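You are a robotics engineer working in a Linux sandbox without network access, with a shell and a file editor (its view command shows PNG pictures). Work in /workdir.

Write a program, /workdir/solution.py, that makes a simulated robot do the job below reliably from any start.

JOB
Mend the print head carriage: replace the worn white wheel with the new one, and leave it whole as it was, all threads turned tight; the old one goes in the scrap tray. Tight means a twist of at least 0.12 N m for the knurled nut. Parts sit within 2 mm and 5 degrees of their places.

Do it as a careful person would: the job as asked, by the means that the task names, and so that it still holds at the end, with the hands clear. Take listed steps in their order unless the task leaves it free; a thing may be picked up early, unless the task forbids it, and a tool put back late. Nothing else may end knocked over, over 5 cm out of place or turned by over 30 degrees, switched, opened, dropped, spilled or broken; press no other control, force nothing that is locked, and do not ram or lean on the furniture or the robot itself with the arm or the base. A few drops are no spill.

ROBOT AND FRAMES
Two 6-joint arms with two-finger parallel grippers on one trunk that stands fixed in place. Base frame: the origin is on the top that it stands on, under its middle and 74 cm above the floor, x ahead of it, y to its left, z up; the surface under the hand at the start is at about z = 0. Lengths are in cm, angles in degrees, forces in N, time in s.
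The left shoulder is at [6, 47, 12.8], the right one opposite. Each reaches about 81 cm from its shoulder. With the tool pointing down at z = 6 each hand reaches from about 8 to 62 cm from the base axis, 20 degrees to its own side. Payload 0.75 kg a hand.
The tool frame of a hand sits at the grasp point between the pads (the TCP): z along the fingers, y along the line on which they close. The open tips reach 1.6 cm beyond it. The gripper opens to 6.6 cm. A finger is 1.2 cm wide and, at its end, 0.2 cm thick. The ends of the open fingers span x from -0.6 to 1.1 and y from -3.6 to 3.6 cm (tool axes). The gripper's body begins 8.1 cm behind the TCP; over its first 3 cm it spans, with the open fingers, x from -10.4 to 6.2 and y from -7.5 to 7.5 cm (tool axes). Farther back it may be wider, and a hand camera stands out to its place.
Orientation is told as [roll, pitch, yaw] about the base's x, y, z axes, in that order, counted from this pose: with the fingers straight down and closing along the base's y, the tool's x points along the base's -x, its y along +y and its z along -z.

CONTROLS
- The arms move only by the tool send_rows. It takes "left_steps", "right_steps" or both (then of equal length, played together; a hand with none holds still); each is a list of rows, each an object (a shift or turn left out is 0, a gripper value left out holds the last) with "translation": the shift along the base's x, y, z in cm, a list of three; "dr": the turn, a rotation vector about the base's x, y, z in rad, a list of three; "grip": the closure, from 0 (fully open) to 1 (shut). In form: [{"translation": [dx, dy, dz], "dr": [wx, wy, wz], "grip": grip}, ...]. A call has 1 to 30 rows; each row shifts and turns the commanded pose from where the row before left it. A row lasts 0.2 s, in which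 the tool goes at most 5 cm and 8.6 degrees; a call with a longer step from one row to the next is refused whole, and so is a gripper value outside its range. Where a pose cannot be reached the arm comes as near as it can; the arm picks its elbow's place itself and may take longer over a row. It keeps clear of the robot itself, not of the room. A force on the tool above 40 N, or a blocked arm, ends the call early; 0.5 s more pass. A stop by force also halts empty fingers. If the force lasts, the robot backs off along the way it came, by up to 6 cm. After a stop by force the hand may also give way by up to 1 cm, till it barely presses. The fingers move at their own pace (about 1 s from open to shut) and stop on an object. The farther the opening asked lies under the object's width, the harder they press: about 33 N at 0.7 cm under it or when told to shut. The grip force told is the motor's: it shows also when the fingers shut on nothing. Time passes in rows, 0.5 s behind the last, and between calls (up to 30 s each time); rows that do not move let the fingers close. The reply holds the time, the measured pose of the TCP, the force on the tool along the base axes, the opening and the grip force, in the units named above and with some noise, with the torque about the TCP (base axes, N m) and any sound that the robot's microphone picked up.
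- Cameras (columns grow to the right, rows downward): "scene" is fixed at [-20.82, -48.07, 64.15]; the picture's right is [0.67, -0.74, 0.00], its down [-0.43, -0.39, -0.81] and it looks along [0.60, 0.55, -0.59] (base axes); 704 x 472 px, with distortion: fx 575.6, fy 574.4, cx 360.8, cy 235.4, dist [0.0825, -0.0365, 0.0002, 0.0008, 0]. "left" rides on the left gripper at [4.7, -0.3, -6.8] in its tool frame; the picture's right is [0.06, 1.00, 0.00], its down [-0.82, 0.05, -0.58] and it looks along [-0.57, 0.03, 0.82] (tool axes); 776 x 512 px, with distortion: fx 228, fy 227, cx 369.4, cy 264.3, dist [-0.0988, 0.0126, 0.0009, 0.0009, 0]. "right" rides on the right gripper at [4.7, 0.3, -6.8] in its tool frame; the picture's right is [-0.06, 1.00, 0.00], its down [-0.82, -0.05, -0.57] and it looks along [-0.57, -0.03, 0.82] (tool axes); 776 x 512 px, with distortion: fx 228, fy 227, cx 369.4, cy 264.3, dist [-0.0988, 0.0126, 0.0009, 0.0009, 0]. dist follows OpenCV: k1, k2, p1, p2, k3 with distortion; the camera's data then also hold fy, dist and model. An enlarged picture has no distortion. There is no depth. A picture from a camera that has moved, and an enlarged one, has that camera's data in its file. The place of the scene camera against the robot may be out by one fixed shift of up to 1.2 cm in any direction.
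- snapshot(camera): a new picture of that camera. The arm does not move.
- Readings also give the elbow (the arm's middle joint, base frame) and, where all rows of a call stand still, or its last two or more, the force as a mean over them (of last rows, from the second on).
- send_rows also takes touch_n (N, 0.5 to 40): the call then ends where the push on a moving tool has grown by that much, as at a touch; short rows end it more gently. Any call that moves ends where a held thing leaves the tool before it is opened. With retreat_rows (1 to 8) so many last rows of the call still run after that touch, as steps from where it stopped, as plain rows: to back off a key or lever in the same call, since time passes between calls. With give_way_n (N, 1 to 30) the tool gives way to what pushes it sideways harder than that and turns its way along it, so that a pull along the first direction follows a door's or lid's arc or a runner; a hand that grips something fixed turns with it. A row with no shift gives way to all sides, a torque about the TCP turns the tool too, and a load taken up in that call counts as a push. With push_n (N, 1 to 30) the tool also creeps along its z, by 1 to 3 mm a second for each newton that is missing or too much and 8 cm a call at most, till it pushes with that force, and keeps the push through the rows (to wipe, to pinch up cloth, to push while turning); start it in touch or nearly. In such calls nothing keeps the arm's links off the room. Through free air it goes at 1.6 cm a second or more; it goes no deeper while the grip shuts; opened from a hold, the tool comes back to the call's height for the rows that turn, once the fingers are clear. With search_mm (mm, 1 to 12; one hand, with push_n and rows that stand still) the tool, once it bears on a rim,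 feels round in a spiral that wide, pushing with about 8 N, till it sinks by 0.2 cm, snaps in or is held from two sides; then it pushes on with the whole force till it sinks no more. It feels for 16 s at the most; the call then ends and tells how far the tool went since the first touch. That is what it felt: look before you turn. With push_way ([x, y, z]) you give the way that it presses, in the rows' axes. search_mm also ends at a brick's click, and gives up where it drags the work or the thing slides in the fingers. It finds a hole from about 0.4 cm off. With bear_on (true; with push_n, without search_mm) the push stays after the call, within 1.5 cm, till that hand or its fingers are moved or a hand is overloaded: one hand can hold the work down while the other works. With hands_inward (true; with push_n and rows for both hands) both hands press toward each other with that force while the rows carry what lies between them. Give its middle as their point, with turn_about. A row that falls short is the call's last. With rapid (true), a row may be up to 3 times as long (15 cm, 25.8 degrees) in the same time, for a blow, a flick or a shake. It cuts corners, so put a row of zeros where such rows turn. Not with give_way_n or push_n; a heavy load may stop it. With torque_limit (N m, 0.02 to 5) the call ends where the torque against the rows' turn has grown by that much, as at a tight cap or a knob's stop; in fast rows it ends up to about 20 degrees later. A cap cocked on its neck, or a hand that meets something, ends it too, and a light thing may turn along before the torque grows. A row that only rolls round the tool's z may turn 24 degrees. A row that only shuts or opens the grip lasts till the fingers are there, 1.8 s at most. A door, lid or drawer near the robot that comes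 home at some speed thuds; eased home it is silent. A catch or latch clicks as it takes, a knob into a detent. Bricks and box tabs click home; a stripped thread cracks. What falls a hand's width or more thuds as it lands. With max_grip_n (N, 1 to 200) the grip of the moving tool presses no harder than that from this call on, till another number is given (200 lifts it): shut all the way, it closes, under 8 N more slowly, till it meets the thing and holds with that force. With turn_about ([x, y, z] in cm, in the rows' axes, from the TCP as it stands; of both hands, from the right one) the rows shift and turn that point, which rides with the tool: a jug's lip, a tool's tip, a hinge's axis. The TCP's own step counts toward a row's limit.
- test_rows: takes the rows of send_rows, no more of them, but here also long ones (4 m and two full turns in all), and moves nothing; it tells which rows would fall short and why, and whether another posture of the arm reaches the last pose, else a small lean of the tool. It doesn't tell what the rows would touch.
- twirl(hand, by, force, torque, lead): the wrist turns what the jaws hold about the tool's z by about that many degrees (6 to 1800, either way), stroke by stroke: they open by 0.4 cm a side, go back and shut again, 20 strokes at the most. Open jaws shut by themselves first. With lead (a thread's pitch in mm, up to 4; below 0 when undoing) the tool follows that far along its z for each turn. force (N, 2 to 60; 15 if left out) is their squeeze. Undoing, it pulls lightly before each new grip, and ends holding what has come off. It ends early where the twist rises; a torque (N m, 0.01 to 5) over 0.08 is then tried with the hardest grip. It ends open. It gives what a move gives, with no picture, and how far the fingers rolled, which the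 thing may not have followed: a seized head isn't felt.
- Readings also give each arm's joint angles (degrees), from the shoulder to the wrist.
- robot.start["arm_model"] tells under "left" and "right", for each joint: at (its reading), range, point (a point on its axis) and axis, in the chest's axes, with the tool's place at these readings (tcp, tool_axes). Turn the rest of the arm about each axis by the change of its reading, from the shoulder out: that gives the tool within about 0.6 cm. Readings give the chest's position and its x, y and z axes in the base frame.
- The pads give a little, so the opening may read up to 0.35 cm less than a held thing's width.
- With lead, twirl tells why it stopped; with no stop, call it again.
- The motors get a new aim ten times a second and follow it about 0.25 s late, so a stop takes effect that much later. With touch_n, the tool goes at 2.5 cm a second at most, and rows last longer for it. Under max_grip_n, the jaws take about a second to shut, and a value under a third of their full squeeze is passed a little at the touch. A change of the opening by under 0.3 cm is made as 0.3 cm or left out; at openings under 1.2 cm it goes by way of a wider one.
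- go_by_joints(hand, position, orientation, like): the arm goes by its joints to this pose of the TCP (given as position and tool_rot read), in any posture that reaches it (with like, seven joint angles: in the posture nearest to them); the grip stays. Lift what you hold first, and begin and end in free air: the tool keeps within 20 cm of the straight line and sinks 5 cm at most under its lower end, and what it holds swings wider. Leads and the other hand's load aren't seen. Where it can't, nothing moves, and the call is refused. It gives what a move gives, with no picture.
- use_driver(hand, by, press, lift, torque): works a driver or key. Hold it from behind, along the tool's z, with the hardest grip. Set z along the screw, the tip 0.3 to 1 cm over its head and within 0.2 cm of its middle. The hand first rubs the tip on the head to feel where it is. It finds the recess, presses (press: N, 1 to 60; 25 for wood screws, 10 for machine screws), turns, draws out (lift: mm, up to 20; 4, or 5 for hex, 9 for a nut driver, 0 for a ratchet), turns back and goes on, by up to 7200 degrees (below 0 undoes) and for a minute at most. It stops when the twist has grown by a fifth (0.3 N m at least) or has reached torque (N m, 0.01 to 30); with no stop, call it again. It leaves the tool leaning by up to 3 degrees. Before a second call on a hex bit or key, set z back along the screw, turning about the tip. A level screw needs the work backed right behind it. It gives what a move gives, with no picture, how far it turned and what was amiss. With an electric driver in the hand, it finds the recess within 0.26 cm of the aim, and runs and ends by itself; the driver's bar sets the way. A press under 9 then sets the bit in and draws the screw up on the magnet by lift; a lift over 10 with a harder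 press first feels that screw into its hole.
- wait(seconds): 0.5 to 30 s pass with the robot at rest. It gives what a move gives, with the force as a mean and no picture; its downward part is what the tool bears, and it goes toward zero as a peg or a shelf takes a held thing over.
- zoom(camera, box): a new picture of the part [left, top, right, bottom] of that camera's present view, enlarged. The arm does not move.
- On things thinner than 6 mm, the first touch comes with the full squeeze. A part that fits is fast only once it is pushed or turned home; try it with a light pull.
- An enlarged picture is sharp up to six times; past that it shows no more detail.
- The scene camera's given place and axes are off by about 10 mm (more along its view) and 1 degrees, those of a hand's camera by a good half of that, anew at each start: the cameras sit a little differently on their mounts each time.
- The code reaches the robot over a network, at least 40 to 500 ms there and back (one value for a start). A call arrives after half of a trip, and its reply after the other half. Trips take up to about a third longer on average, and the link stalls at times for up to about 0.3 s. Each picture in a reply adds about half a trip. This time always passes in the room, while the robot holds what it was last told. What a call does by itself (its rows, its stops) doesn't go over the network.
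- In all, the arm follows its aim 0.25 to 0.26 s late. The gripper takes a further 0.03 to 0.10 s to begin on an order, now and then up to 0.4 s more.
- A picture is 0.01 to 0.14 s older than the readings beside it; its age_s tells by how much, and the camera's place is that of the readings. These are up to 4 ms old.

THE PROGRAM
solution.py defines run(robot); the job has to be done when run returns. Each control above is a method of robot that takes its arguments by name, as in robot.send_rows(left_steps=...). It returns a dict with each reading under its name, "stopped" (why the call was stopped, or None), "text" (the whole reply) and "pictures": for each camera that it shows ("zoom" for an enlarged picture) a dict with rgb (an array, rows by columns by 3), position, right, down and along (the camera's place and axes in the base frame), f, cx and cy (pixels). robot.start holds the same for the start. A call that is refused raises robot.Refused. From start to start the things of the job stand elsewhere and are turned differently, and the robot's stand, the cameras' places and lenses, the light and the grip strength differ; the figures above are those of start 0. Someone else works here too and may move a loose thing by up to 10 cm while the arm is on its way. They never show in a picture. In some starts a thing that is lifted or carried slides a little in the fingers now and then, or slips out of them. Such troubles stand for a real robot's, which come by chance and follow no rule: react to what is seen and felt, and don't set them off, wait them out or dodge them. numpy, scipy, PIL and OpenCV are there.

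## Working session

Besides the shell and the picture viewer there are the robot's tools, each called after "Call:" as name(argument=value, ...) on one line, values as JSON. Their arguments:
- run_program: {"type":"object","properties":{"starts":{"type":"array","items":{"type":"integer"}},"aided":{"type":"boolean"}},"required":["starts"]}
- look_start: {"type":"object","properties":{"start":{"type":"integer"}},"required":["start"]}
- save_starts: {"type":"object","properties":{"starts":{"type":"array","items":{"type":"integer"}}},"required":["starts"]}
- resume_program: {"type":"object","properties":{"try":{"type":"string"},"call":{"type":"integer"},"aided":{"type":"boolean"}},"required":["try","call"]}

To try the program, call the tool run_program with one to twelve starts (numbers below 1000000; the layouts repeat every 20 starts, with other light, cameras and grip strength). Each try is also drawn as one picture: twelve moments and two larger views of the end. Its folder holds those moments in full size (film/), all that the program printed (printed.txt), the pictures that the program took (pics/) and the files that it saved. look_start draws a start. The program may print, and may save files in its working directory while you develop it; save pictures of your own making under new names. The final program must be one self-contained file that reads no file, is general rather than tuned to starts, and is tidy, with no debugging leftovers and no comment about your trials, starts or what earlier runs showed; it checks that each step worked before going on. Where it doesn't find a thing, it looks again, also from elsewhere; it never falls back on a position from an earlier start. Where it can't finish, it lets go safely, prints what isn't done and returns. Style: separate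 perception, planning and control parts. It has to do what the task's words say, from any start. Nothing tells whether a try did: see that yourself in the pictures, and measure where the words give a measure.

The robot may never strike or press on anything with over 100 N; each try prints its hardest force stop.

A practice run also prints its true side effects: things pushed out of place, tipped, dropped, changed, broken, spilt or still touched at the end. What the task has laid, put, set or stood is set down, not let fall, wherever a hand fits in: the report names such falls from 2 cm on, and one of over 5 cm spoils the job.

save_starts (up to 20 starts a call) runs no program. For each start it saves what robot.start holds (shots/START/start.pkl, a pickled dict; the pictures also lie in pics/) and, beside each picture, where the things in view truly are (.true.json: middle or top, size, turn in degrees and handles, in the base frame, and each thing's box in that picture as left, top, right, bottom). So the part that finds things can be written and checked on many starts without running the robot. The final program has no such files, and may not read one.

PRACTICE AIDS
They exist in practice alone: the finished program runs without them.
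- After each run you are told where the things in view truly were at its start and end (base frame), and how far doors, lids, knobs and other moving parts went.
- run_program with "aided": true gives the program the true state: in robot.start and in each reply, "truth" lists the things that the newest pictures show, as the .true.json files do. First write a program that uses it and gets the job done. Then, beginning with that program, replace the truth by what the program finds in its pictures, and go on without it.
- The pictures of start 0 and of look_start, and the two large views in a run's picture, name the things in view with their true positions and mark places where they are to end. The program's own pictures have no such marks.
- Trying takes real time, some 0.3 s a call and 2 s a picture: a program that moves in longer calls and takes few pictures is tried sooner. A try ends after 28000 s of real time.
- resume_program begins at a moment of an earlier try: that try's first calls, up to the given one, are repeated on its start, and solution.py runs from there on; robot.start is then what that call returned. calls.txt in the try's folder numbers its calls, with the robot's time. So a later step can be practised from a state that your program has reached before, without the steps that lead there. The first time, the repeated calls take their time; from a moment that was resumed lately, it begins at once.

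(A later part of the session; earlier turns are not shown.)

```bash
cd /workdir && cat src/40_arm.py src/45_eyes.py
```

```text
# ----------------------------------------------------------------------------
# Control: one arm
# ----------------------------------------------------------------------------

class Mishap(Exception):
    """A step did not work out."""


def rows_between(start, goal):
    """As few rows as may lead from one commanded pose to another."""
    gap = gap_between(start, goal)
    rolling = length(gap[:3]) < 1e-4 and length(goal[:3, 2] - start[:3, 2]) < 1e-5
    count = int(max(1, np.ceil(length(gap[:3]) / 4.9), np.ceil(np.degrees(length(gap[3:])) / (23.5 if rolling else 8.5))))
    return [{"translation": (gap[:3] / count).tolist(), "dr": (gap[3:] / count).tolist()}] * count


class Kinematics:
    """The six turning joints of an arm, in the base frame. Angles are in degrees; the last one grows
    as the tool turns the way that tightens a nut."""

    JOINTS = [0, 1, 3, 4, 5, 6]

    def __init__(self, start, side):
        model = start["arm_model"][side]
        chest = make_pose(start["chest position"], np.array(start["chest axes"], float).T)
        self.signs = np.r_[np.ones(5), np.sign(np.dot(model["axis"][-1], model["tool_axes"][2]))]
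        self.rest = self.angles(model["at"])
        self.low, self.high = np.sort([self.angles(ends) for ends in np.transpose(model["range"])], axis=0)
        self.points = carry(chest, np.array(model["point"])[self.JOINTS])
        axes = np.array(model["axis"], float)[self.JOINTS] @ chest[:3, :3].T
        self.axes = axes * (self.signs / np.linalg.norm(axes, axis=1))[:, None]
        tool = chest[:3, :3] @ np.array(model["tool_axes"], float).T
        self.tool = make_pose(carry(chest, model["tcp"]), Rotation.from_matrix(tool).as_matrix())
        self.points[5], self.axes[5] = self.tool[:3, 3], self.tool[:3, 2]
        self.shoulder = self.points[1]
        self.span = length(self.points[2] - self.points[1]) + length(self.points[4] - self.points[2])
        self.hand = length(self.tool[:3, 3] - self.points[4])

    def angles(self, readings):
        return np.array(readings, float)[self.JOINTS] * self.signs

    def forward(self, joints):
        """Tool pose, and its change per degree of each joint."""
        pose, lines = np.eye(4), []
        for point, axis, angle in zip(self.points, self.axes, np.radians(joints - self.rest)):
            lines.append((carry(pose, point), pose[:3, :3] @ axis))
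            pose = pose @ make_pose(point, turn(axis * angle)) @ make_pose(-point)
        pose = pose @ self.tool
        points, axes = np.array(lines).transpose(1, 0, 2)
        return pose, np.radians(np.c_[np.cross(axes, pose[:3, 3] - points), axes].T)

    def solve(self, pose, near):
        joints = np.array(near, float)
        scale = np.array([1, 1, 1, 20, 20, 20.0])
        for _ in range(40):
            now, slope = self.forward(joints)
            slope, gap = slope * scale[:, None], gap_between(now, pose) * scale
            step = np.linalg.solve(slope.T @ slope + 1e-5 * np.eye(6), slope.T @ gap)
            joints += step * min(1.0, 15 / max(np.abs(step).max(), 1e-9))
            if np.abs(step).max() < 1e-3:
                break
        return joints


class Arm:
    """An arm that is steered by true poses.

    The readings are off by an offset in each joint and a shift of the base; both are learnt from
    pictures. Each joint sticks within a dead band of its aim, so the aim leads the wanted motion."""

    DEAD_BAND = np.array([0.27, 0.65, 0.24, 0.05, 0.0, 0.5])
    FIRST_SAG, MOST_SAG = np.array([0, -1.2, 0, 0, 0, 0]), 3.5
    SAG_GAIN = np.array([0.5, 0.5, 0.5, 0.35, 0.35, 0.2])
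    ALL, UPPER_ARM = [0, 1, 2, 3, 4, 5], [1, 2]
    WRIST, ELBOW, SHOULDER = [3, 4, 5], [2, 3, 4, 5], [1, 3, 4, 5]
    FIRST_DOUBT = np.array([3.0, 1.5, 1.5, 2.5, 2.5, 2.5, 1.2, 1.2, 0.3])
    DRIFT = np.array([0.02, 0.03, 0.03, 0.03, 0.03, 0.03, 0.01, 0.01, 0.01])

    def __init__(self, robot, side):
        self.robot, self.side = robot, side
        self.chain = Kinematics(robot.start, side)
        self.lens = robot.start["pictures"][side]
        self.errors, self.doubt = np.zeros(9), np.diag(self.FIRST_DOUBT ** 2)
        self.note(robot.start)
        self.sag = self.FIRST_SAG
        self.command, self.anchored = self.chain.forward(self.joints + self.sag)[0], False
        self.mount = inverse(self.chain.forward(self.joints)[0]) @ View(self.lens).read
        self.last_fix, self.gains = self.joints, np.ones(3)

    def note(self, reply):
        self.reply = reply
        angles = Rotation.from_euler("xyz", self.reading("tool_rot"), degrees=True)
        read = make_pose(self.reading("position"), angles.as_matrix() @ POINTING_DOWN)
        self.joints = self.chain.solve(read, self.chain.angles(self.reading("joint angles")))
        self.opening = float(self.reading("grip_width"))
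        return reply

    def reading(self, name):
        return self.reply[self.side + "_" + name]

    def pose_at(self, joints):
        return make_pose(self.errors[6:]) @ self.chain.forward(joints + self.errors[:6])[0]

    def joints_for(self, pose, near):
        return self.chain.solve(make_pose(-self.errors[6:]) @ pose, near + self.errors[:6]) - self.errors[:6]

    @property
    def pose(self):
        return self.pose_at(self.joints)

    @property
    def camera(self):
        return self.pose @ self.mount

    def shoulder_to_wrist(self, pose):
        return pose[:3, 3] - self.chain.hand * pose[:3, 2] - self.errors[6:] - self.chain.shoulder

    def spare_reach(self, pose):
        """How far the arm is from being stretched out at this tool pose."""
        return self.chain.span - length(self.shoulder_to_wrist(pose))

    def wrist_bend(self, pose):
        """Angle between the forearm and the tool at this pose; near zero, two of the wrist's joints line up."""
        way = self.shoulder_to_wrist(pose)
        slope = np.arcsin(way[2] / length(way)) - np.arccos(min(length(way) / self.chain.span, 1.0))
        forearm = np.r_[np.cos(slope) * way[:2] / length(way[:2]), np.sin(slope)]
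        return float(np.degrees(np.arccos(np.clip(forearm @ pose[:3, 2], -1, 1))))

    def bearing(self, pose):
        """Direction from the shoulder to a pose: the tool's yaw with the wrist at its middle."""
        x, y, _ = pose[:3, 3] - self.errors[6:] - self.chain.shoulder
        return float(np.degrees(np.arctan2(y, x)))

    def wrist_at(self, pose):
        return wrap(self.bearing(pose) - tool_yaw(pose) - self.errors[5])

    def within_reach(self, pose, spare=2.0):
        """The pose, leant outward about the TCP as far as the arm needs to reach it."""
        axis = about_z(self.bearing(pose)) @ [0, -1, 0]
        for angle in range(0, 46):
            leant = make_pose(pose[:3, 3], turn(np.radians(angle) * axis) @ pose[:3, :3])
            if self.spare_reach(leant) >= spare:
                break
        return leant

    def learn(self, pose, spread):
        """Take in a measured true pose of the tool; `spread` is the covariance of its shift and turn."""
        travelled = np.abs(self.joints - self.last_fix)[:5].sum()
        doubt = self.doubt + np.diag(self.DRIFT ** 2) * (1 + travelled / 10)
        slope = np.c_[self.chain.forward(self.joints + self.errors[:6])[1], np.eye(6, 3)]
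        gain = doubt @ slope.T @ np.linalg.inv(slope @ doubt @ slope.T + spread)
        before = self.errors
        for _ in range(3):
            self.errors = before + gain @ (gap_between(self.pose, pose) + slope @ (self.errors - before))
        self.doubt, self.last_fix = doubt - gain @ slope @ doubt, self.joints

    def zoom(self, points, margin=0.0):
        """An enlarged view of these true points, with a margin in cm."""
        local = carry(inverse(self.camera), points)
        depth = np.maximum(local[:, 2:], 2.0)
        flat = np.concatenate([(local[:, :2] + side * margin) / depth for side in (-1, 1)]).clip(-1.6, 1.6)
        square = (flat ** 2).sum(axis=1, keepdims=True)
        bent = flat * (1 + self.lens["dist"][0] * square + self.lens["dist"][1] * square ** 2)
        pixels = bent * self.lens["f"] + [self.lens["cx"], self.lens["cy"]]
        size = np.array(self.lens["rgb"].shape[1::-1])
        half = size * np.clip((np.ptp(pixels, axis=0) / size).max(), 1 / 6, 0.98) / 2
        middle = np.clip((pixels.min(axis=0) + pixels.max(axis=0)) / 2, half, size - half)
        box = [int(round(value)) for value in (*(middle - half), *(middle + half))]
        return View(self.robot.zoom(camera=self.side, box=box)["pictures"]["zoom"], self.gains)

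    def snapshot(self):
        return View(self.robot.snapshot(camera=self.side)["pictures"][self.side], self.gains)

    def anchor(self):
        """In free air, make sure of the commanded pose: the rows only ever change it."""
        angles = Rotation.from_matrix(self.command[:3, :3] @ POINTING_DOWN).as_euler("xyz", degrees=True)
        self.note(self.robot.go_by_joints(hand=self.side, position=self.command[:3, 3].tolist(),
                                          orientation=angles.tolist(), like=list(self.reading("joint angles"))))
        self.anchored = True

    def play(self, rows):
        """Send rows; tells why they ended early, in which case the measured pose stands for the commanded one."""
        reply = self.note(self.robot.send_rows(**{self.side + "_steps": rows}))
        stop = reply["stopped"] or ("the arm fell short" if "out of reach" in reply["text"] else None)
        if stop:
            self.command, self.anchored = self.chain.forward(self.joints)[0], False
            #DEV
            note('stop', stop)
            #END
        return stop

    def send(self, aims, free=ALL):
        """Play one row for each aim (joint angles). The joints that are free to follow show how much they sag."""
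        aims = np.clip(aims, self.chain.low + 1 - self.sag, self.chain.high - 1 - self.sag)
        poses = [self.command] + [self.chain.forward(aim + self.sag)[0] for aim in aims]
        rows = [row for start, goal in zip(poses, poses[1:]) for row in rows_between(start, goal)]
        before = self.joints
        for first in range(0, len(rows), 30):
            stop = self.play(rows[first:first + 30])
            if stop:
                raise Mishap(stop)
        self.command, slack, moved = poses[-1], aims[-1] - self.joints, self.joints - before
        one_way = (np.abs(moved) > 0.08) & np.all(np.diff(aims, axis=0) * np.sign(moved) > -0.02, axis=0)
        friction = np.where(one_way, np.sign(moved) * self.DEAD_BAND, slack.clip(-self.DEAD_BAND, self.DEAD_BAND))
        sag = self.sag + np.isin(range(6), free) * self.SAG_GAIN * (slack - friction)
        self.sag = sag.clip(-self.MOST_SAG, self.MOST_SAG)

    def follow(self, poses, lead=1.0, free=ALL):
        """Lead the tool through true poses, one for each row."""
        path = [self.joints]
        for pose in poses:
            pose = self.within_reach(pose, 0.3)
            if self.spare_reach(pose) < 0.3:
                raise Mishap("the way leads out of the %s arm's reach" % self.side)
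            path.append(self.joints_for(pose, path[-1]))
        aims = []
        for index in range(1, len(path)):
            way = path[index] - path[max(0, index - 4)]
            aims.append(path[index] + lead * self.DEAD_BAND * np.clip(way / 0.06, -1, 1))
        self.send(aims, free)

    def line(self, start, goal, step):
        """Poses along a straight line; the tool spins about its own axis the way that the wrist's range allows."""
        shift = goal[:3, 3] - start[:3, 3]
        spin = self.wrist_at(goal) - self.wrist_at(start) - wrap(self.bearing(goal) - self.bearing(start))
        swing = turn_vector(goal[:3, :3] @ about_z(-spin) @ start[:3, :3].T)
        count = int(max(1, np.ceil(length(shift) / step), np.ceil((abs(spin) + np.degrees(length(swing))) / 7)))
        return [make_pose(start[:3, 3] + share * shift, turn(share * swing) @ start[:3, :3] @ about_z(share * spin))
                for share in np.arange(1, count + 1) / count]

    def move(self, *goals, step=2.5, free=ALL):
        """Go through these true poses along straight lines."""
        stops = [self.pose, *goals]
        self.follow([pose for a, b in zip(stops, stops[1:]) for pose in self.line(a, b, step)], free=free)

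    def nudge(self, goal, joints, tip=(0, 0, 0), rows=1, free=ALL):
        """Bring a point of the tool to its goal by some joints alone, at the cost of a slight lean.

        The wrist by itself leaves the height as it is."""
        slope = self.chain.forward(self.joints + self.errors[:6])[1]
        slope[:3] += np.cross(slope[3:].T, self.pose[:3, :3] @ tip).T
        gap = np.r_[carry(goal, tip) - carry(self.pose, tip), gap_between(self.pose, goal)[3:]]
        wanted = [0, 1, 5] if len(joints) == 3 else [0, 1, 2, 5]
        step = np.zeros(6)
        step[joints] = np.linalg.solve(slope[wanted][:, joints], gap[wanted]).clip(-2.5, 2.5)
        lead = self.DEAD_BAND * np.clip(step / 0.06, -1, 1)
        self.send([self.joints + lead + step * (row + 1) / rows for row in range(rows)], free)

    def settle(self, goal, within=0.05, tries=6, tip=(0, 0, 0)):
        """Correct the pose until a point of the tool rests at its goal; gives how far aside it still is."""
        for attempt in range(tries + 1):
            miss = carry(goal, tip) - carry(self.pose, tip)
            aside, askew = length(miss[:2]), np.degrees(length(gap_between(self.pose, goal)[3:]))
            if attempt == tries or (aside < within and abs(miss[2]) < 0.15 and askew < 1.3):
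                return aside
            if length(miss) > 0.45 or askew >= 1.3:
                self.move(goal, step=0.5)
            else:
                self.nudge(goal, self.WRIST if abs(miss[2]) < 0.15 else self.ELBOW, tip)

    def roll_to(self, wrist, step=23.0, gripping=False):
        """Turn the last joint alone; a hand that grips bears down lightly meanwhile. Gives the twist (N m)."""
        count = int(max(np.ceil(abs(wrist - self.joints[5]) / step), 1))
        press = np.array([0, self.DEAD_BAND[1] + 0.2, 0, 0, 0, 0]) * gripping
        aims = [np.r_[self.joints[:5], angle] for angle in np.linspace(self.joints[5], wrist, count + 1)]
        self.send([aim + press for aim in aims] + aims[-1:] * gripping, [] if gripping else self.ALL)
        return -float(np.dot(self.reading("moment"), self.chain.forward(self.joints)[0][:3, 2]))

    def rest(self):
        """Hold still, with no pull on any joint."""
        self.send([self.joints], [])

    def open_to(self, opening):
        self.play([{"grip": float(np.clip(1 - opening / WIDE_OPEN, 0, 1))}])


# ----------------------------------------------------------------------------
# Looking with the hand cameras
# ----------------------------------------------------------------------------

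class Eyes:
    """Keeps the bench's poses and the arms' calibration true to what the hand cameras show."""

    def __init__(self, bench):
        self.bench = bench
        self.raised = 0.0

    def hand_solids(self, arm, without=None):
        """The fingers and what they hold, in the camera's frame."""
        solids = fingers(arm.opening)
        for part in self.bench.parts:
            if part.state == IN_HAND and part is not without:
                solids = solids + placed(part.kind.solids, part.local)
        return placed(solids, inverse(arm.mount))

    def top_view(self, arm, view, height=0.5):
        return TopView(view, arm.camera, height, self.hand_solids(arm))

    def fit_fingers(self, arm):
        view = arm.zoom(carry(arm.pose, corners_of(fingers(arm.opening)[::2])), 0.9)
        fit = find_fingers(view, arm.opening, inverse(arm.mount))
        #DEV
        note('fingers', arm.side, fit.share, view=view)
        #END
        return fit

    def calibrate(self, arm, fit):
        """Correct the arm by a fit of the cradle."""
        cradle = self.bench.cradle
        tool = cradle @ inverse(fit.pose) @ inverse(arm.mount)
        lever = np.eye(6)
        lever[:3, 3:] = np.cross(np.eye(3), tool[:3, 3] - cradle[:3, 3]).T
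        lever = lever @ np.kron(np.eye(2), cradle[:3, :3])
        #DEV
        self.innovation = gap_between(arm.pose, tool)
        #END
        arm.learn(tool, lever @ fit.spread @ lever.T + np.diag([0.01] * 3 + [0.001] * 3) ** 2)

    def meet_assembly(self, arm, top):
        """Find the assembly from afar; the first sight of it fixes its place in the bench's frame."""
        bench = self.bench
        solids = CRADLE + bench.carriage_solids()
        for place in spot_cradle(top)[:2]:
            view = arm.zoom([(*place, 4.0)], 12.0)
            fit = find_assembly(view, arm.camera, solids, place, self.hand_solids(arm))
            seen = arm.camera @ fit.pose
            #DEV
            note('assembly', arm.side, fit.share, fit.count, seen[:3, 3], heading(seen), lean(seen), view=view)
            #END
            if fit.share < 0.6 or fit.count < 150 or lean(seen) > 12 or abs(seen[2, 3]) > 5:
                continue
            if bench.cradle is None:
                upright = make_pose(rotation=about_z(heading(seen)))
                offset = (upright @ inverse(fit.pose))[:2, 3]
                bench.cradle = bench.carriage = make_pose((*(arm.camera[:2, 3] - offset), 0)) @ upright
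            self.calibrate(arm, fit)
            return True
        return False

    def inspect(self, arm):
        """Look at the assembly, and correct the arm and the carriage's pose. Gives the view."""
        bench = self.bench
        loose, hand = bench.carriage_solids(), self.hand_solids(arm)
        whole = CRADLE + placed(loose, inverse(bench.cradle) @ bench.carriage)
        view = arm.zoom(carry(bench.cradle, corners_of(whole)), 0.5)
        guess = inverse(arm.camera) @ bench.cradle
        fit = fit_pose(view, whole, guess, (0.5, 0.5, 0.5, 2, 2, 2), hand, 0.5)
        if fit.share < 0.6:
            guess = centre_on_colours(view, whole, guess, hand)[0]
            fit = max(fit, fit_pose(view, whole, guess, (2, 2, 2, 5, 5, 5), hand, 0.9), key=lambda fit: fit.share)
        #DEV
        view.marks.clear()
        #END
        fixed = fit_pose(view, CRADLE, fit.pose, (1, 1, 1, 3, 3, 3), hand + placed(whole[len(CRADLE):], fit.pose))
        if fixed.share < 0.5 or fixed.count < 40:
            #DEV
            note('inspect failed', fit.share, fixed.share, fixed.count, view=view)
            #END
            raise Mishap("the cradle is not seen where it should be")
        self.calibrate(arm, fixed)
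        to_camera = inverse(arm.camera)
        others = hand + placed(CRADLE, to_camera @ bench.cradle)
        free = fit_pose(view, loose, to_camera @ bench.cradle, (0.2, 0.2, 0.3, 3, 3, 2), others, 0.3)
        if free.share < 0.3:
            #DEV
            note('inspect failed carriage', free.share, free.count, view=view)
            #END
            raise Mishap("the carriage is not seen seated in its cradle")
        studs = carry(arm.camera @ free.pose, np.c_[STUDS, np.full(3, STUD_TOP)])
        self.raised = float(studs[:, 2].max() - STUD_TOP)
        if self.raised < 0.12:
            #DEV
            view.marks.pop()
            #END
            free = fit_pose(view, loose, to_camera @ bench.cradle, (0.15, 0.15, 0.03, 0.2, 0.2, 1.5), others, 0.2)
        bench.carriage = arm.camera @ free.pose
        #DEV
        note('inspect', fixed.share, free.share, 'inn', deg(self.innovation), 'car', deg(gap_between(bench.cradle, bench.carriage)), 'up', self.raised, view=view)
        #END
        return view

    def gauge_seated(self, arm, view, part, play=0.04):
        """Refit a part that sits on its studs; tells whether it is there."""
        bench, to_camera = self.bench, inverse(arm.camera)
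        others = self.hand_solids(arm) + placed(bench.scenery(without=part), to_camera)
        leeway = (play, play, 0.4, 1, 1, 0.01 if part.kind.round else 0.5)
        guess = to_camera @ bench.carriage @ part.seat(part.local[2, 3])
        fit = fit_part(view, part.kind, guess, leeway, others, min(part.kind.search, 0.35))
        local = inverse(to_camera @ bench.carriage) @ fit.pose
        #DEV
        note('seated', part.name, fit.share, fit.count, local[:3, 3] - part.seat()[:3, 3], lean(local), view=view)
        #END
        if fit.share < 0.5 or fit.count < 15:
            return False
        part.local = local
        return True

    def gauge_held(self, arm, part):
        """Refit the part in the fingers, in which it may have slid or swung; tells whether it is seen."""
        kind = part.kind
        view = arm.zoom(carry(arm.pose @ part.local, corners_of(kind.solids)), 0.9)
        others = self.hand_solids(arm, without=part) + placed(self.bench.scenery(), inverse(arm.camera))
        middle = make_pose((0, 0, kind.tips + 0.3))
        leeway = (0.3, 0.05, 0.3, 1, 6, 0.01 if kind.round else 1.5)

        def refit(x, z, swing):
            guess = inverse(arm.mount) @ part.local @ middle @ tipped((x, 0, z), swing) @ inverse(middle)
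            return fit_part(view, kind, guess, leeway, others, min(kind.search, 0.35), middle)

        fit = refit(0, 0, 0)
        if fit.share < 0.6:
            fits = [refit(x, z, swing) for x in (-0.35, 0, 0.35) for z in (-0.3, 0.0) for swing in (-15, 0, 15)]
            best = max(fits, key=lambda fit: fit.share * (fit.count >= 30))
            fit = best if best.share > fit.share + 0.08 else fit
        local = arm.mount @ fit.pose
        #DEV
        view.marks[:] = []; fit_part(view, kind, fit.pose, leeway, others, 0.1, middle)
        note('held', part.name, fit.share, fit.count, deg(gap_between(part.local, local)), local[:3, 3], lean(local), view=view)
        #END
        if fit.share < 0.45 or fit.count < 30:
            return False
        part.local = local
        return True

    def pick_out_worn(self, arm):
        """The wheel on the carriage whose tyre is clearly the lightest, or None."""
        bench, view = self.bench, self.inspect(arm)
        to_camera = inverse(arm.camera)
        lights = [tyre_lightness(view, to_camera @ bench.pose_of(wheel),
                                 self.hand_solids(arm) + placed(bench.scenery(without=wheel), to_camera))
                  for wheel in bench.wheels]
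        #DEV
        note('lights', np.array(lights))
        #END
        darkest, middle, lightest = sorted(lights)
        return bench.wheels[lights.index(lightest)] if darkest > 0 and lightest > 1.4 * middle else None

    def scan(self, arm, place, radius=13.0):
        """Bring the map round a place up to date. Gives the view, and whether it shows the whole tray."""
        bench, to_camera = self.bench, inverse(arm.camera)
        view = arm.zoom([(*place[:2], 0.5)], radius)
        hiding = self.hand_solids(arm) + placed(bench.scenery(), to_camera)
        tray = spot_tray(TopView(view, arm.camera, 0.7 * TRAY_RIM, hiding))
        if tray is not None:
            bench.tray = tray
        top = TopView(view, arm.camera, 0.5, hiding + placed(bench.table_solids(), to_camera))
        bench.bare = np.where(top.seen & (np.linalg.norm(GRID - place[:2], axis=-1) < radius), top.table, bench.bare)
        bench.find_clutter()
        #DEV
        note('scan', place[:2], 'tray', None if tray is None else tray[:2, 3], view=view); show_map(bench)
        #END
        return view, tray is not None

    def sightings(self, arm, view, part, place, radius):
        """Points round a place, at its height, over which the part may be; the nearest first."""
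        bench, kind, to_camera = self.bench, part.kind, inverse(arm.camera)
        others = self.hand_solids(arm) + placed(bench.scenery(), to_camera)
        top = TopView(view, arm.camera, place[2] + 0.8 * kind.height, others)
        if kind.seat == WHEEL_SEAT:
            plane = to_camera @ make_pose(place + [0, 0, kind.height])
            spots = [place[:2] + spot for spot in spot_wheels(view, plane, radius, kind.paint)[:4]]
            spots += [spot for spot in spot_dark_discs(top) if all(length(spot - other) > 1.5 for other in spots)]
        else:
            spots = spot_coloured(top, kind)
        taken = [other.middle[:2] for other in bench.parts
                 if other is not part and other.kind.seat == kind.seat and other.state in (ON_TABLE, IN_TRAY)]
        spots = [spot for spot in spots if length(spot - place[:2]) < 1.5 * radius
                 and all(length(spot - other) > 1.5 for other in taken)]
        return [np.r_[spot, place[2]] for spot in sorted(spots, key=lambda spot: length(spot - place[:2]))]

    def examine(self, arm, part, place):
        """Look closely for a part that rests on a level surface at this point. Gives its pose, or None."""
        kind, radius, to_camera = part.kind, part.kind.radius + 2.5, inverse(arm.camera)
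        view = arm.zoom([place + [0, 0, 0.7]], radius)
        others = self.hand_solids(arm) + placed(self.bench.scenery() + self.bench.tray_solids(), to_camera)
        spots = self.sightings(arm, view, part, place, radius)
        for spot in spots:
            stance, fit = fit_any_stance(view, kind, to_camera @ make_pose(spot), others)
            ground = arm.camera @ fit.pose @ inverse(stance)
            #DEV
            view.marks[:] = []; fit_part(view, kind, fit.pose, [0.01] * 6, others, 0.1)
            note('examine', part.name, fit.share, fit.count, ground[:3, 3], 'up', stance[2, 2], view=view)
            #END
            if fit.share > 0.5 and fit.count > 30 and abs(ground[2, 3] - place[2]) < 0.04 * length(fit.pose[:3, 3]):
                return make_pose(ground[:3, 3], about_z(heading(ground))) @ stance
        #DEV
        note('examine failed', part.name, spots, view=view)
        #END
        return None
```

```bash
cd /workdir && sed -n 1,330p src/50_job.py
```

```text
# ----------------------------------------------------------------------------
# Control: the steps of the job
# ----------------------------------------------------------------------------

WRIST_END = 166.0
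TWIST_RISE = 0.12
OFF_AXIS = 0.14


def above(pose, height):
    return make_pose((0, 0, height)) @ pose


class Worker:
    """Carries out single steps with one arm at a time; each step raises a Mishap unless it has worked."""

    def __init__(self, robot, bench):
        self.bench, self.eyes = bench, Eyes(bench)
        self.arms = [Arm(robot, "left"), Arm(robot, "right")]
        self.arm, self.failed_picks = None, collections.Counter()

    # -- getting about

    def own_side(self, arm, x, y, z):
        return tool_pose((x, y if arm.side == "left" else -y, z), 0)

    def park(self, arm):
        goal = self.own_side(arm, 17, 35, 27)
        arm.move(*([goal] if self.bench.cradle is None else self.bench.route(arm, arm.pose, goal)), step=4)

    def use(self, arm):
        """Bring this arm into play, and the other one out of its way."""
        if self.arm not in (None, arm):
            self.park(self.arm)
        self.arm = arm
        return arm

    def best_arm(self, *needs, among=None):
        """The arm that reaches some places best; each comes with the spare reach that it calls for."""
        def rating(arm):
            spares = [arm.spare_reach(tool_pose(place, 0)) - spare for place, spare in needs]
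            worst = min(spares)
            return min(worst, 2.5) + 0.01 * worst + 0.5 * (arm is self.arm) + 3 * min(spares[0], 0)
        return max(among or self.arms, key=rating)

    def stud_need(self, part):
        return carry(self.bench.carriage @ part.seat(12.5), (0, 0, 0)), 1.5

    def onward_needs(self, part):
        """Where a part is to end, as needs of reach."""
        if part is not self.bench.worn:
            return [self.stud_need(part)]
        return [] if self.bench.tray is None else [((*self.bench.tray[:2, 3], 2.5), -6.0)]

    def travel(self, goal):
        arm = self.arm
        arm.move(*self.bench.route(arm, arm.pose, arm.within_reach(goal, 1.0)), step=3.0)
        if not arm.anchored:
            arm.anchor()

    def rise(self):
        pose = self.arm.pose
        self.arm.move(self.arm.within_reach(above(pose, max(13.0 - pose[2, 3], 0)), 0.5), step=0.8)

    def look_down(self, place, height=CRUISE):
        """Bring the camera over a place, the hand turned so that it has room, and scan the table there."""
        arm = self.arm
        poses = [arm.within_reach(tool_pose((*place[:2], height), yaw) @ make_pose((-0.1 * height, 0, 0)))
                 for yaw in range(0, 360, 30)]
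        self.travel(poses[self.bench.best_pose(arm, poses, self.bench.spare)])
        return self.eyes.scan(arm, place)

    # -- surveying and seeking

    def survey(self):
        """Calibrate both arms, find the assembly, and map the table."""
        tops = []
        for arm in self.arms:
            arm.anchor()
        self.park(self.arms[1])
        for arm in self.arms:
            self.use(arm)
            mount_fit, met, views = None, False, []
            for x, y in ((25, 19), (16, 19), (35, 14), (25, 8), (30, 30)):
                if met and mount_fit.share > 0.75 and len(views) >= 3:
                    break
                arm.move(self.own_side(arm, x, y, 29), step=4)
                if not views:
                    arm.gains = white_balance(arm.snapshot())
                if mount_fit is None or mount_fit.share < 0.88:
                    arm.open_to(4.0)
                    fit = self.eyes.fit_fingers(arm)
                    arm.open_to(WIDE_OPEN)
                    if mount_fit is None or fit.share > mount_fit.share:
                        mount_fit, arm.mount = fit, inverse(fit.pose)
                views.append((arm.snapshot(), arm.joints))
                met = met or self.eyes.meet_assembly(arm, self.eyes.top_view(arm, views[-1][0]))
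            if not met:
                raise Mishap("the %s hand does not find the carriage" % arm.side)
            hand = self.eyes.hand_solids(arm)
            tops += [TopView(view, arm.pose_at(joints) @ arm.mount, 0.5, hand) for view, joints in views]
        self.read_map(tops)

    def read_map(self, tops):
        bench = self.bench
        trays = [tray for tray in map(spot_tray, tops) if tray is not None]
        if trays:
            middle = np.median([tray[:3, 3] for tray in trays], axis=0)
            bench.tray = min(trays, key=lambda tray: length(tray[:3, 3] - middle))
        spots = [spot for top in tops for spot in spot_dark_discs(top)] or [bench.cradle[:2, 3]]
        likely = max(spots, key=lambda spot: sum(length(spot - other) < 2 for other in spots)
                     - 0.1 * length(spot - bench.cradle[:2, 3]))
        bench.spare.local = make_pose((*likely, 0))
        bench.bare = np.any([top.table for top in tops], axis=0)
        bench.find_clutter()
        #DEV
        note('map', bench.cradle[:3, 3], heading(bench.cradle), 'tray', None if bench.tray is None else bench.tray[:2, 3], 'wheel', bench.spare.local[:2, 3], np.array(spots).round(1).tolist())
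        show_map(bench)
        #END

    def sight_on_table(self, part, place):
        """Look closely for a part near a place on the table, and note what is seen."""
        bench = self.bench
        pose = self.eyes.examine(self.arm, part, np.r_[place[:2], TRAY_FLOOR * bench.in_tray(place)])
        part.state, part.local = (LOST, part.local) if pose is None else (ON_TABLE, pose)
        if pose is not None and part is bench.worn and bench.in_tray(part.middle):
            part.state = IN_TRAY
        bench.find_clutter()
        return pose is not None

    def sight_on_stud(self, part):
        """Look whether a part that fell has slid down its studs."""
        self.use(self.best_arm(self.stud_need(part)))
        last = part.local
        for yaw in (0, 120):
            self.travel(self.bench.carriage @ tool_pose(part.seat(CRUISE)[:3, 3], yaw))
            view = self.eyes.inspect(self.arm)
            part.state, part.local = ON_CARRIAGE, part.seat(NUT_FREE if part.kind is NUTS else None)
            if self.eyes.gauge_seated(self.arm, view, part):
                return True
            part.state, part.local = LOST, last
        return False

    def find(self, part):
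        bench, last = self.bench, part.middle
        if last[2] > WHEEL_SEAT - 1 and self.sight_on_stud(part):
            return
        for lookout in bench.lookouts(last):
            arm = self.use(self.best_arm(((*lookout, 12.0), -6.0)))
            if arm.opening < WIDE_OPEN - 0.3:
                arm.open_to(WIDE_OPEN)
            view, _ = self.look_down(lookout, 21.0)
            for spot in self.eyes.sightings(arm, view, part, np.r_[lookout, 0], 13.0):
                if self.sight_on_table(part, spot):
                    return
                if not bench.is_heaped(spot):
                    self.use(self.best_arm(((*spot[:2], 12.0), -6.0)))
                    self.look_down(spot)
                    if self.sight_on_table(part, spot):
                        return
        raise Mishap("%s is nowhere to be seen" % part.name)

    def pick_out_worn(self, spare):
        bench = self.bench
        self.use(self.best_arm((carry(bench.cradle, (0, 0, 15)), 1.0))).open_to(WIDE_OPEN)
        for x, yaw in ((-4, 0), (4, 180), (0, 45), (0, -45)):
            self.travel(bench.cradle @ tool_pose((x, 0, 15), yaw))
            bench.worn = self.eyes.pick_out_worn(self.arm)
            if bench.worn is not None:
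                bench.worn.name, bench.worn.kind, spare.stud = "the worn wheel", WORN_WHEELS, bench.worn.stud
                return
        raise Mishap("no wheel on the carriage looks white")

    # -- gripping

    def shut_on(self, part):
        arm = self.arm
        arm.open_to(0)
        #DEV
        if not part.fills(arm.opening): note('shut', part.name, arm.opening, arm.reading('grasp_force'))
        #END
        if not part.fills(arm.opening):
            arm.open_to(part.gape)
            raise Mishap("the fingers did not close on " + part.name)

    def take_hold(self, part):
        """Shut the fingers on a part, and note how it sits between them."""
        self.arm.rest()
        self.shut_on(part)
        local = inverse(self.arm.pose) @ self.bench.pose_of(part)
        if part.kind.seat == WHEEL_SEAT and local[2, 2] > 0:
            local = local @ tipped((0, 0, WHEEL_HEIGHT), 180)
        if part.kind.round:
            local[:3, :3] = local[:3, :3] @ about_z(-np.degrees(np.arctan2(local[1, 0], local[1, 1])))
        local[1, 3] = 0
        part.state, part.local, part.home = IN_HAND, local, False

    def feel_held(self, part):
        if not part.fills(self.arm.opening):
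            raise Mishap(part.name + " slipped out of the fingers")

    def check_held(self, part):
        self.feel_held(part)
        if not self.eyes.gauge_held(self.arm, part):
            raise Mishap(part.name + " is not seen in the fingers")

    def let_go(self, part, state, local):
        self.arm.rest()
        self.arm.open_to(part.gape)
        part.state, part.local = state, local

    def recover(self):
        """After a mishap, take stock of what the hand holds, and get it clear of the work."""
        arm, part = self.arm, self.bench.held
        if part is not None and not part.fills(arm.opening):
            part.state, part.local = LOST, arm.pose @ part.local
        if self.bench.held is None and arm.opening < 3.2:
            arm.open_to(3.6)
        self.rise()

    # -- work on the table

    def pick_up(self, part):
        bench = self.bench
        margins = {arm: min(bench.best_grip(arm, part)[1], 0.5) - self.failed_picks[arm] // 2 for arm in self.arms}
        able = [arm for arm in self.arms if margins[arm] == max(margins.values())]
        arm = self.use(self.best_arm(((*part.middle[:2], 2.0), -5.0), *self.onward_needs(part), among=able))
        self.failed_picks[arm] += 1
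        arm.open_to(part.gape + 0.6)
        self.look_down(part.middle)
        for close in (False, True):
            if not self.sight_on_table(part, part.middle):
                raise Mishap(part.name + " is not where it was")
            if part.askew and not part.kind.round:
                raise Mishap(part.name + " lies upside down")
            goal, margin = bench.best_grip(arm, part)
            if margin < -1.5:
                raise Mishap("the hand has no room to take " + part.name)
            if not close:
                arm.move(arm.within_reach(above(goal, arm.pose[2, 3] - goal[2, 3]), 1.0),
                         arm.within_reach(above(goal, 4.5), 1.0))
        #DEV
        note('pick', part.name, arm.side, goal[:3, 3], tool_yaw(goal), lean(goal), 'room', clearance(goal, part.gape, bench.tops(goal[:3, 3], without=part)), 'spare', arm.spare_reach(goal))
        #END
        arm.move(above(goal, 2.0), step=1.0)
        arm.settle(above(goal, 2.0), 0.15, 3)
        place, tilt = part.middle, part.tilt
        if not self.sight_on_table(part, place) or length((part.middle - place)[:2]) > 0.3 or abs(part.tilt - tilt) > 45:
            raise Mishap(part.name + " has moved")
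        goal = make_pose(part.middle - place) @ goal
        #DEV
        note('last look', part.middle - place)
        #END
        arm.move(above(goal, 0.1), step=0.5)
        arm.settle(goal, 0.1)
        self.take_hold(part)
        self.failed_picks.clear()
        arm.move(above(arm.pose, 2.5), step=0.8)

    def lay_down(self, part, place):
        """Set the held part down at this pose, as nearly upright as the hand can lean, let go and rise a little."""
        arm, bench = self.arm, self.bench
        slant = tipped((0, 0, 0), -np.sign(part.local[0, 2]) * max(part.tilt - STEEPEST_LEAN, 0))
        poses = [arm.within_reach(place @ make_pose(rotation=about_z(yaw)) @ slant @ inverse(part.local), 1.5)
                 for yaw in part.yaws]
        goal = poses[bench.best_pose(arm, poses, part)]
        goal = above(goal, place[2, 3] - carry(goal @ part.local, corners_of(part.kind.solids))[:, 2].min())
        #DEV
        note('lay', part.name, arm.side, goal[:3, 3], tool_yaw(goal), lean(goal), 'room', clearance(goal, part.gape, bench.tops(goal[:3, 3], without=part)), 'spare', arm.spare_reach(goal))
        #END
        arm.move(arm.within_reach(above(goal, arm.pose[2, 3] - goal[2, 3]), 1.0), above(goal, 2.5))
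        arm.settle(above(goal, 1.2), 0.25, 2)
        for _ in range(3):
            arm.move(above(goal, -0.5), step=0.3, free=[])
            if arm.pose[2, 3] < goal[2, 3] + 0.15:
                break
        #DEV
        note('down', deg(gap_between(goal, arm.pose)), truth_near(arm.reply, arm.pose @ part.local))
        #END
        self.feel_held(part)
        pose = arm.pose @ part.local
        self.let_go(part, LOST, make_pose((*pose[:2, 3], place[2, 3]), about_z(heading(pose))))
        arm.move(arm.within_reach(above(arm.pose, 4.0), 0.5), step=1.0)

    def set_aside(self, part, arms=None):
        for _ in range(4):
            place = self.bench.free_place(part, arms or [self.arm])
            if place is None:
                break
            self.look_down(place[:3, 3])
            if self.bench.is_free(place, part):
                self.check_held(part)
                self.lay_down(part, place)
                if not self.sight_on_table(part, part.middle):
                    raise Mishap(part.name + " does not stand where it was put")
                return
        raise Mishap("there is no room on the table for " + part.name)

    def abandon(self, part):
        """Set the held part down where the table has most room."""
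        place = self.bench.roomiest_place(self.arm)
        self.travel(tool_pose((*place[:2, 3], CRUISE), self.arm.bearing(place)))
        self.lay_down(part, place)
        part.state = ON_TABLE

    def scrap(self, wheel):
        arm, bench = self.arm, self.bench
        last = bench.cradle if bench.tray is None else bench.tray
        for lookout in bench.lookouts(last[:3, 3]):
            if arm.spare_reach(tool_pose((*lookout, 21.0), 0)) > -14 and self.look_down(lookout, 21.0)[1]:
                break
        else:
            raise Mishap("the scrap tray is nowhere to be seen")
        if arm.spare_reach(tool_pose((*bench.tray[:2, 3], 2.5), 0)) < -6.5:
            return self.set_aside(wheel, self.arms)
        self.look_down(bench.tray[:3, 3])
        self.check_held(wheel)
        self.lay_down(wheel, bench.tray @ make_pose((0, 0, TRAY_FLOOR)))
        self.sight_on_table(wheel, wheel.middle)
        if wheel.state != IN_TRAY:
            raise Mishap("the worn wheel is not seen in the tray")

    # -- work on the carriage

    def gauge(self, part):
        """Look at a part on the carriage. A nut's height is counted from its turns, unless it is clearly another."""
        arm, counted = self.arm, part.local
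        if part.kind is NUTS and self.bench.tray_behind(arm.pose):
            self.roll_round(part, min(range(-160, 161, 20), key=lambda wrist: (
```

```bash
cd /workdir && sed -n '331,$p' src/50_job.py; cat src/60_run.py
```

```text
                self.bench.tray_behind(arm.pose_at(np.r_[arm.joints[:5], wrist])), abs(wrist - arm.joints[5]))))
        if not self.eyes.gauge_seated(arm, self.eyes.inspect(arm), part):
            part.state, part.local = LOST, self.bench.pose_of(part)
            raise Mishap(part.name + " is not seen on the carriage")
        if part.kind is NUTS and abs(part.local[2, 3] - counted[2, 3]) < 0.1:
            part.local = counted

    def upright(self, part):
        """Pose of a part that is on its studs."""
        return self.bench.carriage @ part.seat(part.local[2, 3])

    def reach_for(self, part, wrist):
        """Bring the open fingers round a part that is on the carriage."""
        arm, grips = self.arm, part.grips()
        grip = grips[self.bench.best_pose(arm, [self.upright(part) @ grip for grip in grips], part, False, wrist)]
        goal = self.upright(part) @ grip
        self.travel(above(goal, 13.0 - goal[2, 3]))
        arm.open_to(part.gape)
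        self.gauge(part)
        goal = self.upright(part) @ grip
        arm.settle(above(goal, 12.6 - goal[2, 3]), 0.15, 3)
        arm.move(above(goal, 0.1), step=0.6)
        arm.settle(goal, 0.07)

    def centre_on(self, nut, offset, tips=NUTS.tips):
        """Bring the open fingers to rest round a nut, with its axis this far along the pads."""
        arm = self.arm
        goal = tool_pose(carry(self.upright(nut), (0, 0, tips + FINGER_REACH)), tool_yaw(arm.pose))
        if arm.settle(goal @ make_pose((-offset, 0, 0)), 0.08, 12, tip=(0, 0, 1.0)) > 0.25:
            raise Mishap("the hand does not come to rest round " + nut.name)

    def roll_round(self, nut, wrist):
        """Turn the open fingers round a nut, with their tips well above the brace. Gives the twist."""
        if self.arm.pose[2, 3] - FINGER_REACH < NUT_SEAT + 0.48:
            self.centre_on(nut, OFF_AXIS)
        return self.arm.roll_to(wrist)

    def pad_offset(self, nut):
        """Where along the pads a nut on its stud lies."""
        return carry(inverse(self.arm.pose) @ self.upright(nut), (0, 0, 1.0))[0]

    def grip_nut(self, nut, angle):
        """Grip a nut near the wrist's axis, with room in the wrist to turn it by this angle."""
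        arm = self.arm
        if abs(arm.joints[5] + angle) > WRIST_END + 4:
            self.roll_round(nut, -np.sign(angle) * WRIST_END)
        for _ in range(4):
            #DEV
            n0 = ROBOT[0].n
            #END
            self.centre_on(nut, OFF_AXIS)
            self.shut_on(nut)
            #DEV
            self.centred = (ROBOT[0].n - n0 - 1, carry(inverse(arm.pose) @ self.upright(nut), (0, 0, 1.0)))
            #END
            if abs(self.pad_offset(nut) - OFF_AXIS - 0.03) < 0.17:
                return
            arm.open_to(nut.gape)
        raise Mishap("the fingers do not get a good hold of " + nut.name)

    def turn_nut(self, nut, angle, step=23.0):
        """Turn the gripped nut by about this angle. Gives the twist that the wrist reads."""
        arm, begin = self.arm, self.arm.joints[5]
        twist = arm.roll_to(np.clip(begin + angle, -WRIST_END, WRIST_END), step, gripping=True)
        sunk = (arm.joints[5] - begin) / 360 * THREAD_PITCH
        nut.local = nut.seat(np.clip(nut.local[2, 3] - sunk, NUT_SEAT, NUT_FREE))
        #DEV
        note('turn', round(arm.joints[5] - begin), 'twist', twist, arm.opening, self.centred, carry(inverse(arm.pose) @ self.upright(nut), (0, 0, 1.0)), truth_near(arm.reply, self.bench.pose_of(nut)), arm.reply.get('sound', ''))
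        #END
        if not nut.fills(arm.opening):
            raise Mishap("the fingers slid off " + nut.name)
        return twist

    def stroke(self, nut, angle):
        """Grip a nut, turn it and let go. Gives the twist."""
        self.grip_nut(nut, angle)
        twist = self.turn_nut(nut, angle)
        self.arm.open_to(nut.gape + 0.8)
        return twist

    def thread_left(self, nut):
        """The angle by which a nut is short of its seat, as its height shows."""
        return (nut.local[2, 3] - NUT_SEAT) / THREAD_PITCH * 360

    def unscrew(self, nut):
        """Turn a nut until it has run off its thread."""
        if self.thread_left(nut) < 300:
            self.grip_nut(nut, -100)
            self.turn_nut(nut, -45, step=8.0)
            self.arm.open_to(nut.gape + 0.8)
        for _ in range(5):
            needed = int(np.ceil(((NUT_FREE - nut.local[2, 3]) / THREAD_PITCH * 360 + 80) / (2 * WRIST_END)))
            for _ in range(np.clip(needed, 1, 4)):
                self.stroke(nut, -2 * WRIST_END)
            self.gauge(nut)
            if needed <= 4 and nut.local[2, 3] > NUT_FREE - 0.06:
                return
        raise Mishap(nut.name + " does not come loose")

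    def tighten(self, nut):
        """Run a nut down, the last turn in short steps, until the twist stays well above that of free running."""
        arm = self.use(self.best_arm(self.stud_need(nut)))
        if length((inverse(arm.pose) @ self.upright(nut))[:3, 3] - [0, 0, nut.kind.tips + FINGER_REACH]) > 1.0:
            self.reach_for(nut, -150)
        arm.open_to(nut.gape + 0.8)
        idle, twists = [self.roll_round(nut, angle - WRIST_END) for angle in (0, 8, 16, 24)][1:], []
        for _ in range(14):
            self.gauge(nut)
            if self.thread_left(nut) > 400:
                idle.append(self.stroke(nut, min(self.thread_left(nut) - 280, 2 * WRIST_END)))
            elif self.draw_tight(nut, twists, np.median(idle) + TWIST_RISE):
                self.gauge(nut)
                if self.thread_left(nut) < 400:
                    nut.home = True
                    return self.rise()
        raise Mishap(nut.name + " does not get tight")

    def draw_tight(self, nut, twists, firm_twist):
        """One stroke in short steps, whose twists join the list; tells whether the last six were firm on average."""
        arm, firm = self.arm, False
        self.grip_nut(nut, 300)
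        while not firm and arm.joints[5] < WRIST_END - 10 and abs(self.pad_offset(nut) - PAD_MIDDLE) < 0.4:
            twists.append(self.turn_nut(nut, 15, step=9.0))
            firm = len(twists) >= 6 and np.mean(twists[-6:]) > firm_twist
        arm.rest()
        arm.open_to(nut.gape + 0.8)
        return firm

    def over_studs(self, part, height, yaw=0.0):
        """Pose of the tool that holds a part on the line of its studs, with its underside at this height."""
        return self.bench.carriage @ part.seat(height) @ make_pose(rotation=about_z(yaw)) @ inverse(part.local)

    def held_height(self, part):
        return (inverse(self.bench.carriage) @ self.arm.pose @ part.local)[2, 3]

    def held_yaw(self, part):
        return heading(inverse(self.bench.carriage) @ self.arm.pose @ part.local) if part.kind.round else 0.0

    def lead_down(self, part, depth=None):
        """Slide the held part down its studs as far as it goes freely, and let go."""
        arm, yaw = self.arm, self.held_yaw(part)
        depth = depth or (NUT_FREE if part.kind is NUTS else part.kind.seat)
        aim = self.held_height(part)
        for _ in range(16):
            height = self.held_height(part)
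            if height < depth + 0.15:
                break
            aim = max(min(max(height - 0.5, depth - 0.15), aim - 0.15), height - 1.0)
            arm.follow([self.over_studs(part, aim, yaw)], lead=0.85, free=[])
            #DEV
            note('  down', self.held_height(part), aim, deg(gap_between(self.over_studs(part, self.held_height(part), yaw), arm.pose)))
            #END
        #DEV
        note('  end', deg(gap_between(self.over_studs(part, depth, yaw), arm.pose)), truth_near(arm.reply, arm.pose @ part.local))
        #END
        self.let_go(part, ON_CARRIAGE, part.seat(depth))

    def draw_off(self, part):
        """Draw a part up off its studs; it is put back if the carriage comes along."""
        arm, bench = self.arm, self.bench
        self.take_hold(part)
        carriage, start, yaw = bench.carriage, self.held_height(part), self.held_yaw(part)
        for _ in range(30):
            height = self.held_height(part)
            if height > STUD_TOP + 0.4:
                return
            step = 0.25 if height < start + 0.35 else 0.45
            arm.follow([self.over_studs(part, height + step, yaw)], free=arm.UPPER_ARM)
            self.eyes.inspect(arm)
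            bench.carriage = carriage
            #DEV
            note('  up', self.held_height(part), deg(gap_between(self.over_studs(part, self.held_height(part), yaw), arm.pose)))
            #END
            if self.eyes.raised > 0.28:
                break
        #DEV
        note('caught', self.eyes.raised, truth_near(arm.reply, arm.pose @ part.local))
        #END
        self.lead_down(part, start)
        raise Mishap(part.name + " does not come off its studs")

    def take_off(self, part):
        bench = self.bench
        arm = self.use(self.best_arm(self.stud_need(part), *self.onward_needs(part)))
        if part.kind is NUTS:
            self.reach_for(part, 150)
            self.unscrew(part)
            self.centre_on(part, PAD_MIDDLE, NUT_CARRYING_TIPS)
        else:
            self.reach_for(part, arm.wrist_at(bench.cradle @ tool_pose((0, 0, 0), 0)))
        self.draw_off(part)

    def put_on(self, part):
        """Bring the held part over its studs, feel it onto their tips and lead it down."""
        arm, bench = self.arm, self.bench
        yaws = [yaw for yaw in part.yaws
                if part.kind is not NUTS or not bench.tray_behind(self.over_studs(part, STUD_TOP, yaw))] or part.yaws
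        poses = [self.over_studs(part, STUD_TOP + 1.0, yaw) for yaw in yaws]
        wrist = -150 if part.kind is NUTS else arm.wrist_at(bench.cradle @ tool_pose((0, 0, 0), 0))
        best = bench.best_pose(arm, poses, part, False, wrist)
        if arm.spare_reach(poses[best]) < 1.0:
            return self.set_aside(part, self.arms)
        yaw = yaws[best]
        self.travel(above(poses[best], 0.8))
        arm.settle(poses[best], 0.2, 2)
        for _ in range(8):
            self.eyes.inspect(arm)
            self.check_held(part)
            tip = part.local[:3, 3]
            aside = arm.settle(self.over_studs(part, STUD_TOP + 0.3, yaw), 0.045, 10, tip)
            #DEV
            note('over', aside, deg(gap_between(self.over_studs(part, STUD_TOP + 0.3, yaw), arm.pose)), truth_near(arm.reply, arm.pose @ part.local))
            #END
            for _ in range(3):
                goal = self.over_studs(part, STUD_TOP - 0.5, yaw)
                if length((carry(goal, tip) - carry(arm.pose, tip))[:2]) > 0.1:
                    break
                arm.nudge(goal, arm.SHOULDER, tip, rows=4, free=[])
                #DEV
                note('  in', deg(gap_between(self.over_studs(part, STUD_TOP, yaw) @ part.local, arm.pose @ part.local)), truth_near(arm.reply, arm.pose @ part.local))
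                #END
                if self.held_height(part) < STUD_TOP - 0.36:
                    return self.lead_down(part)
            arm.move(self.over_studs(part, STUD_TOP + 0.6, yaw), step=0.4)
        raise Mishap(part.name + " does not go onto its studs")

    def seat(self, part):
        """See that a wheel or the brace has gone all the way down; if not, lead it down again."""
        self.rise()
        self.gauge(part)
        if part.local[2, 3] > part.kind.seat + 0.2:
            self.reach_for(part, None)
            self.take_hold(part)
            self.lead_down(part)
            raise Mishap(part.name + " had stuck on its studs")
        part.home = True


# ----------------------------------------------------------------------------
# The job
# ----------------------------------------------------------------------------

TRIES = 6


def attempt(robot, what, action, *parts):
    """Do one thing; tells whether it worked."""
    try:
        action(*parts)
        return True
    except (Mishap, robot.Refused, np.linalg.LinAlgError) as trouble:
        print("Trouble (%s): %s" % (what, trouble))
        #DEV
        note('TROUBLE', what, trouble)
        #END
        return False


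def mend(robot, bench, worker):
    """Take step after step as the state of the bench calls for, until all is in place or a step keeps failing."""
    actions = {"find": worker.find, "take off": worker.take_off, "set aside": worker.set_aside,
               "pick out the match of": worker.pick_out_worn, "scrap": worker.scrap, "pick up": worker.pick_up,
               "put on": worker.put_on, "seat": worker.seat, "tighten": worker.tighten}
    begun = collections.Counter()
    while True:
        step = next((step for step in bench.steps() if begun[step] < TRIES), None)
        if step is None:
            return
        begun[step] += 1
        verb, part = step
        what = "%s %s" % (verb, part.name)
        #DEV
        checkpoint(what)
        #END
        if not attempt(robot, what, actions[verb], part):
            attempt(robot, "get clear", worker.recover)


def run(robot):
    bench = Bench()
    worker = Worker(robot, bench)
    #DEV
    bench, worker = adopt(bench, worker)
    #END
    if any(attempt(robot, "survey", worker.survey) for _ in range(2)):
        mend(robot, bench, worker)
    if bench.held is not None:
        attempt(robot, "let go", worker.abandon, bench.held)
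    attempt(robot, "park", worker.park, worker.arm)
    left = bench.not_done()
    print("Not done: " + "; ".join(left) if left else "The wheel is replaced and the nuts are tight.")
```

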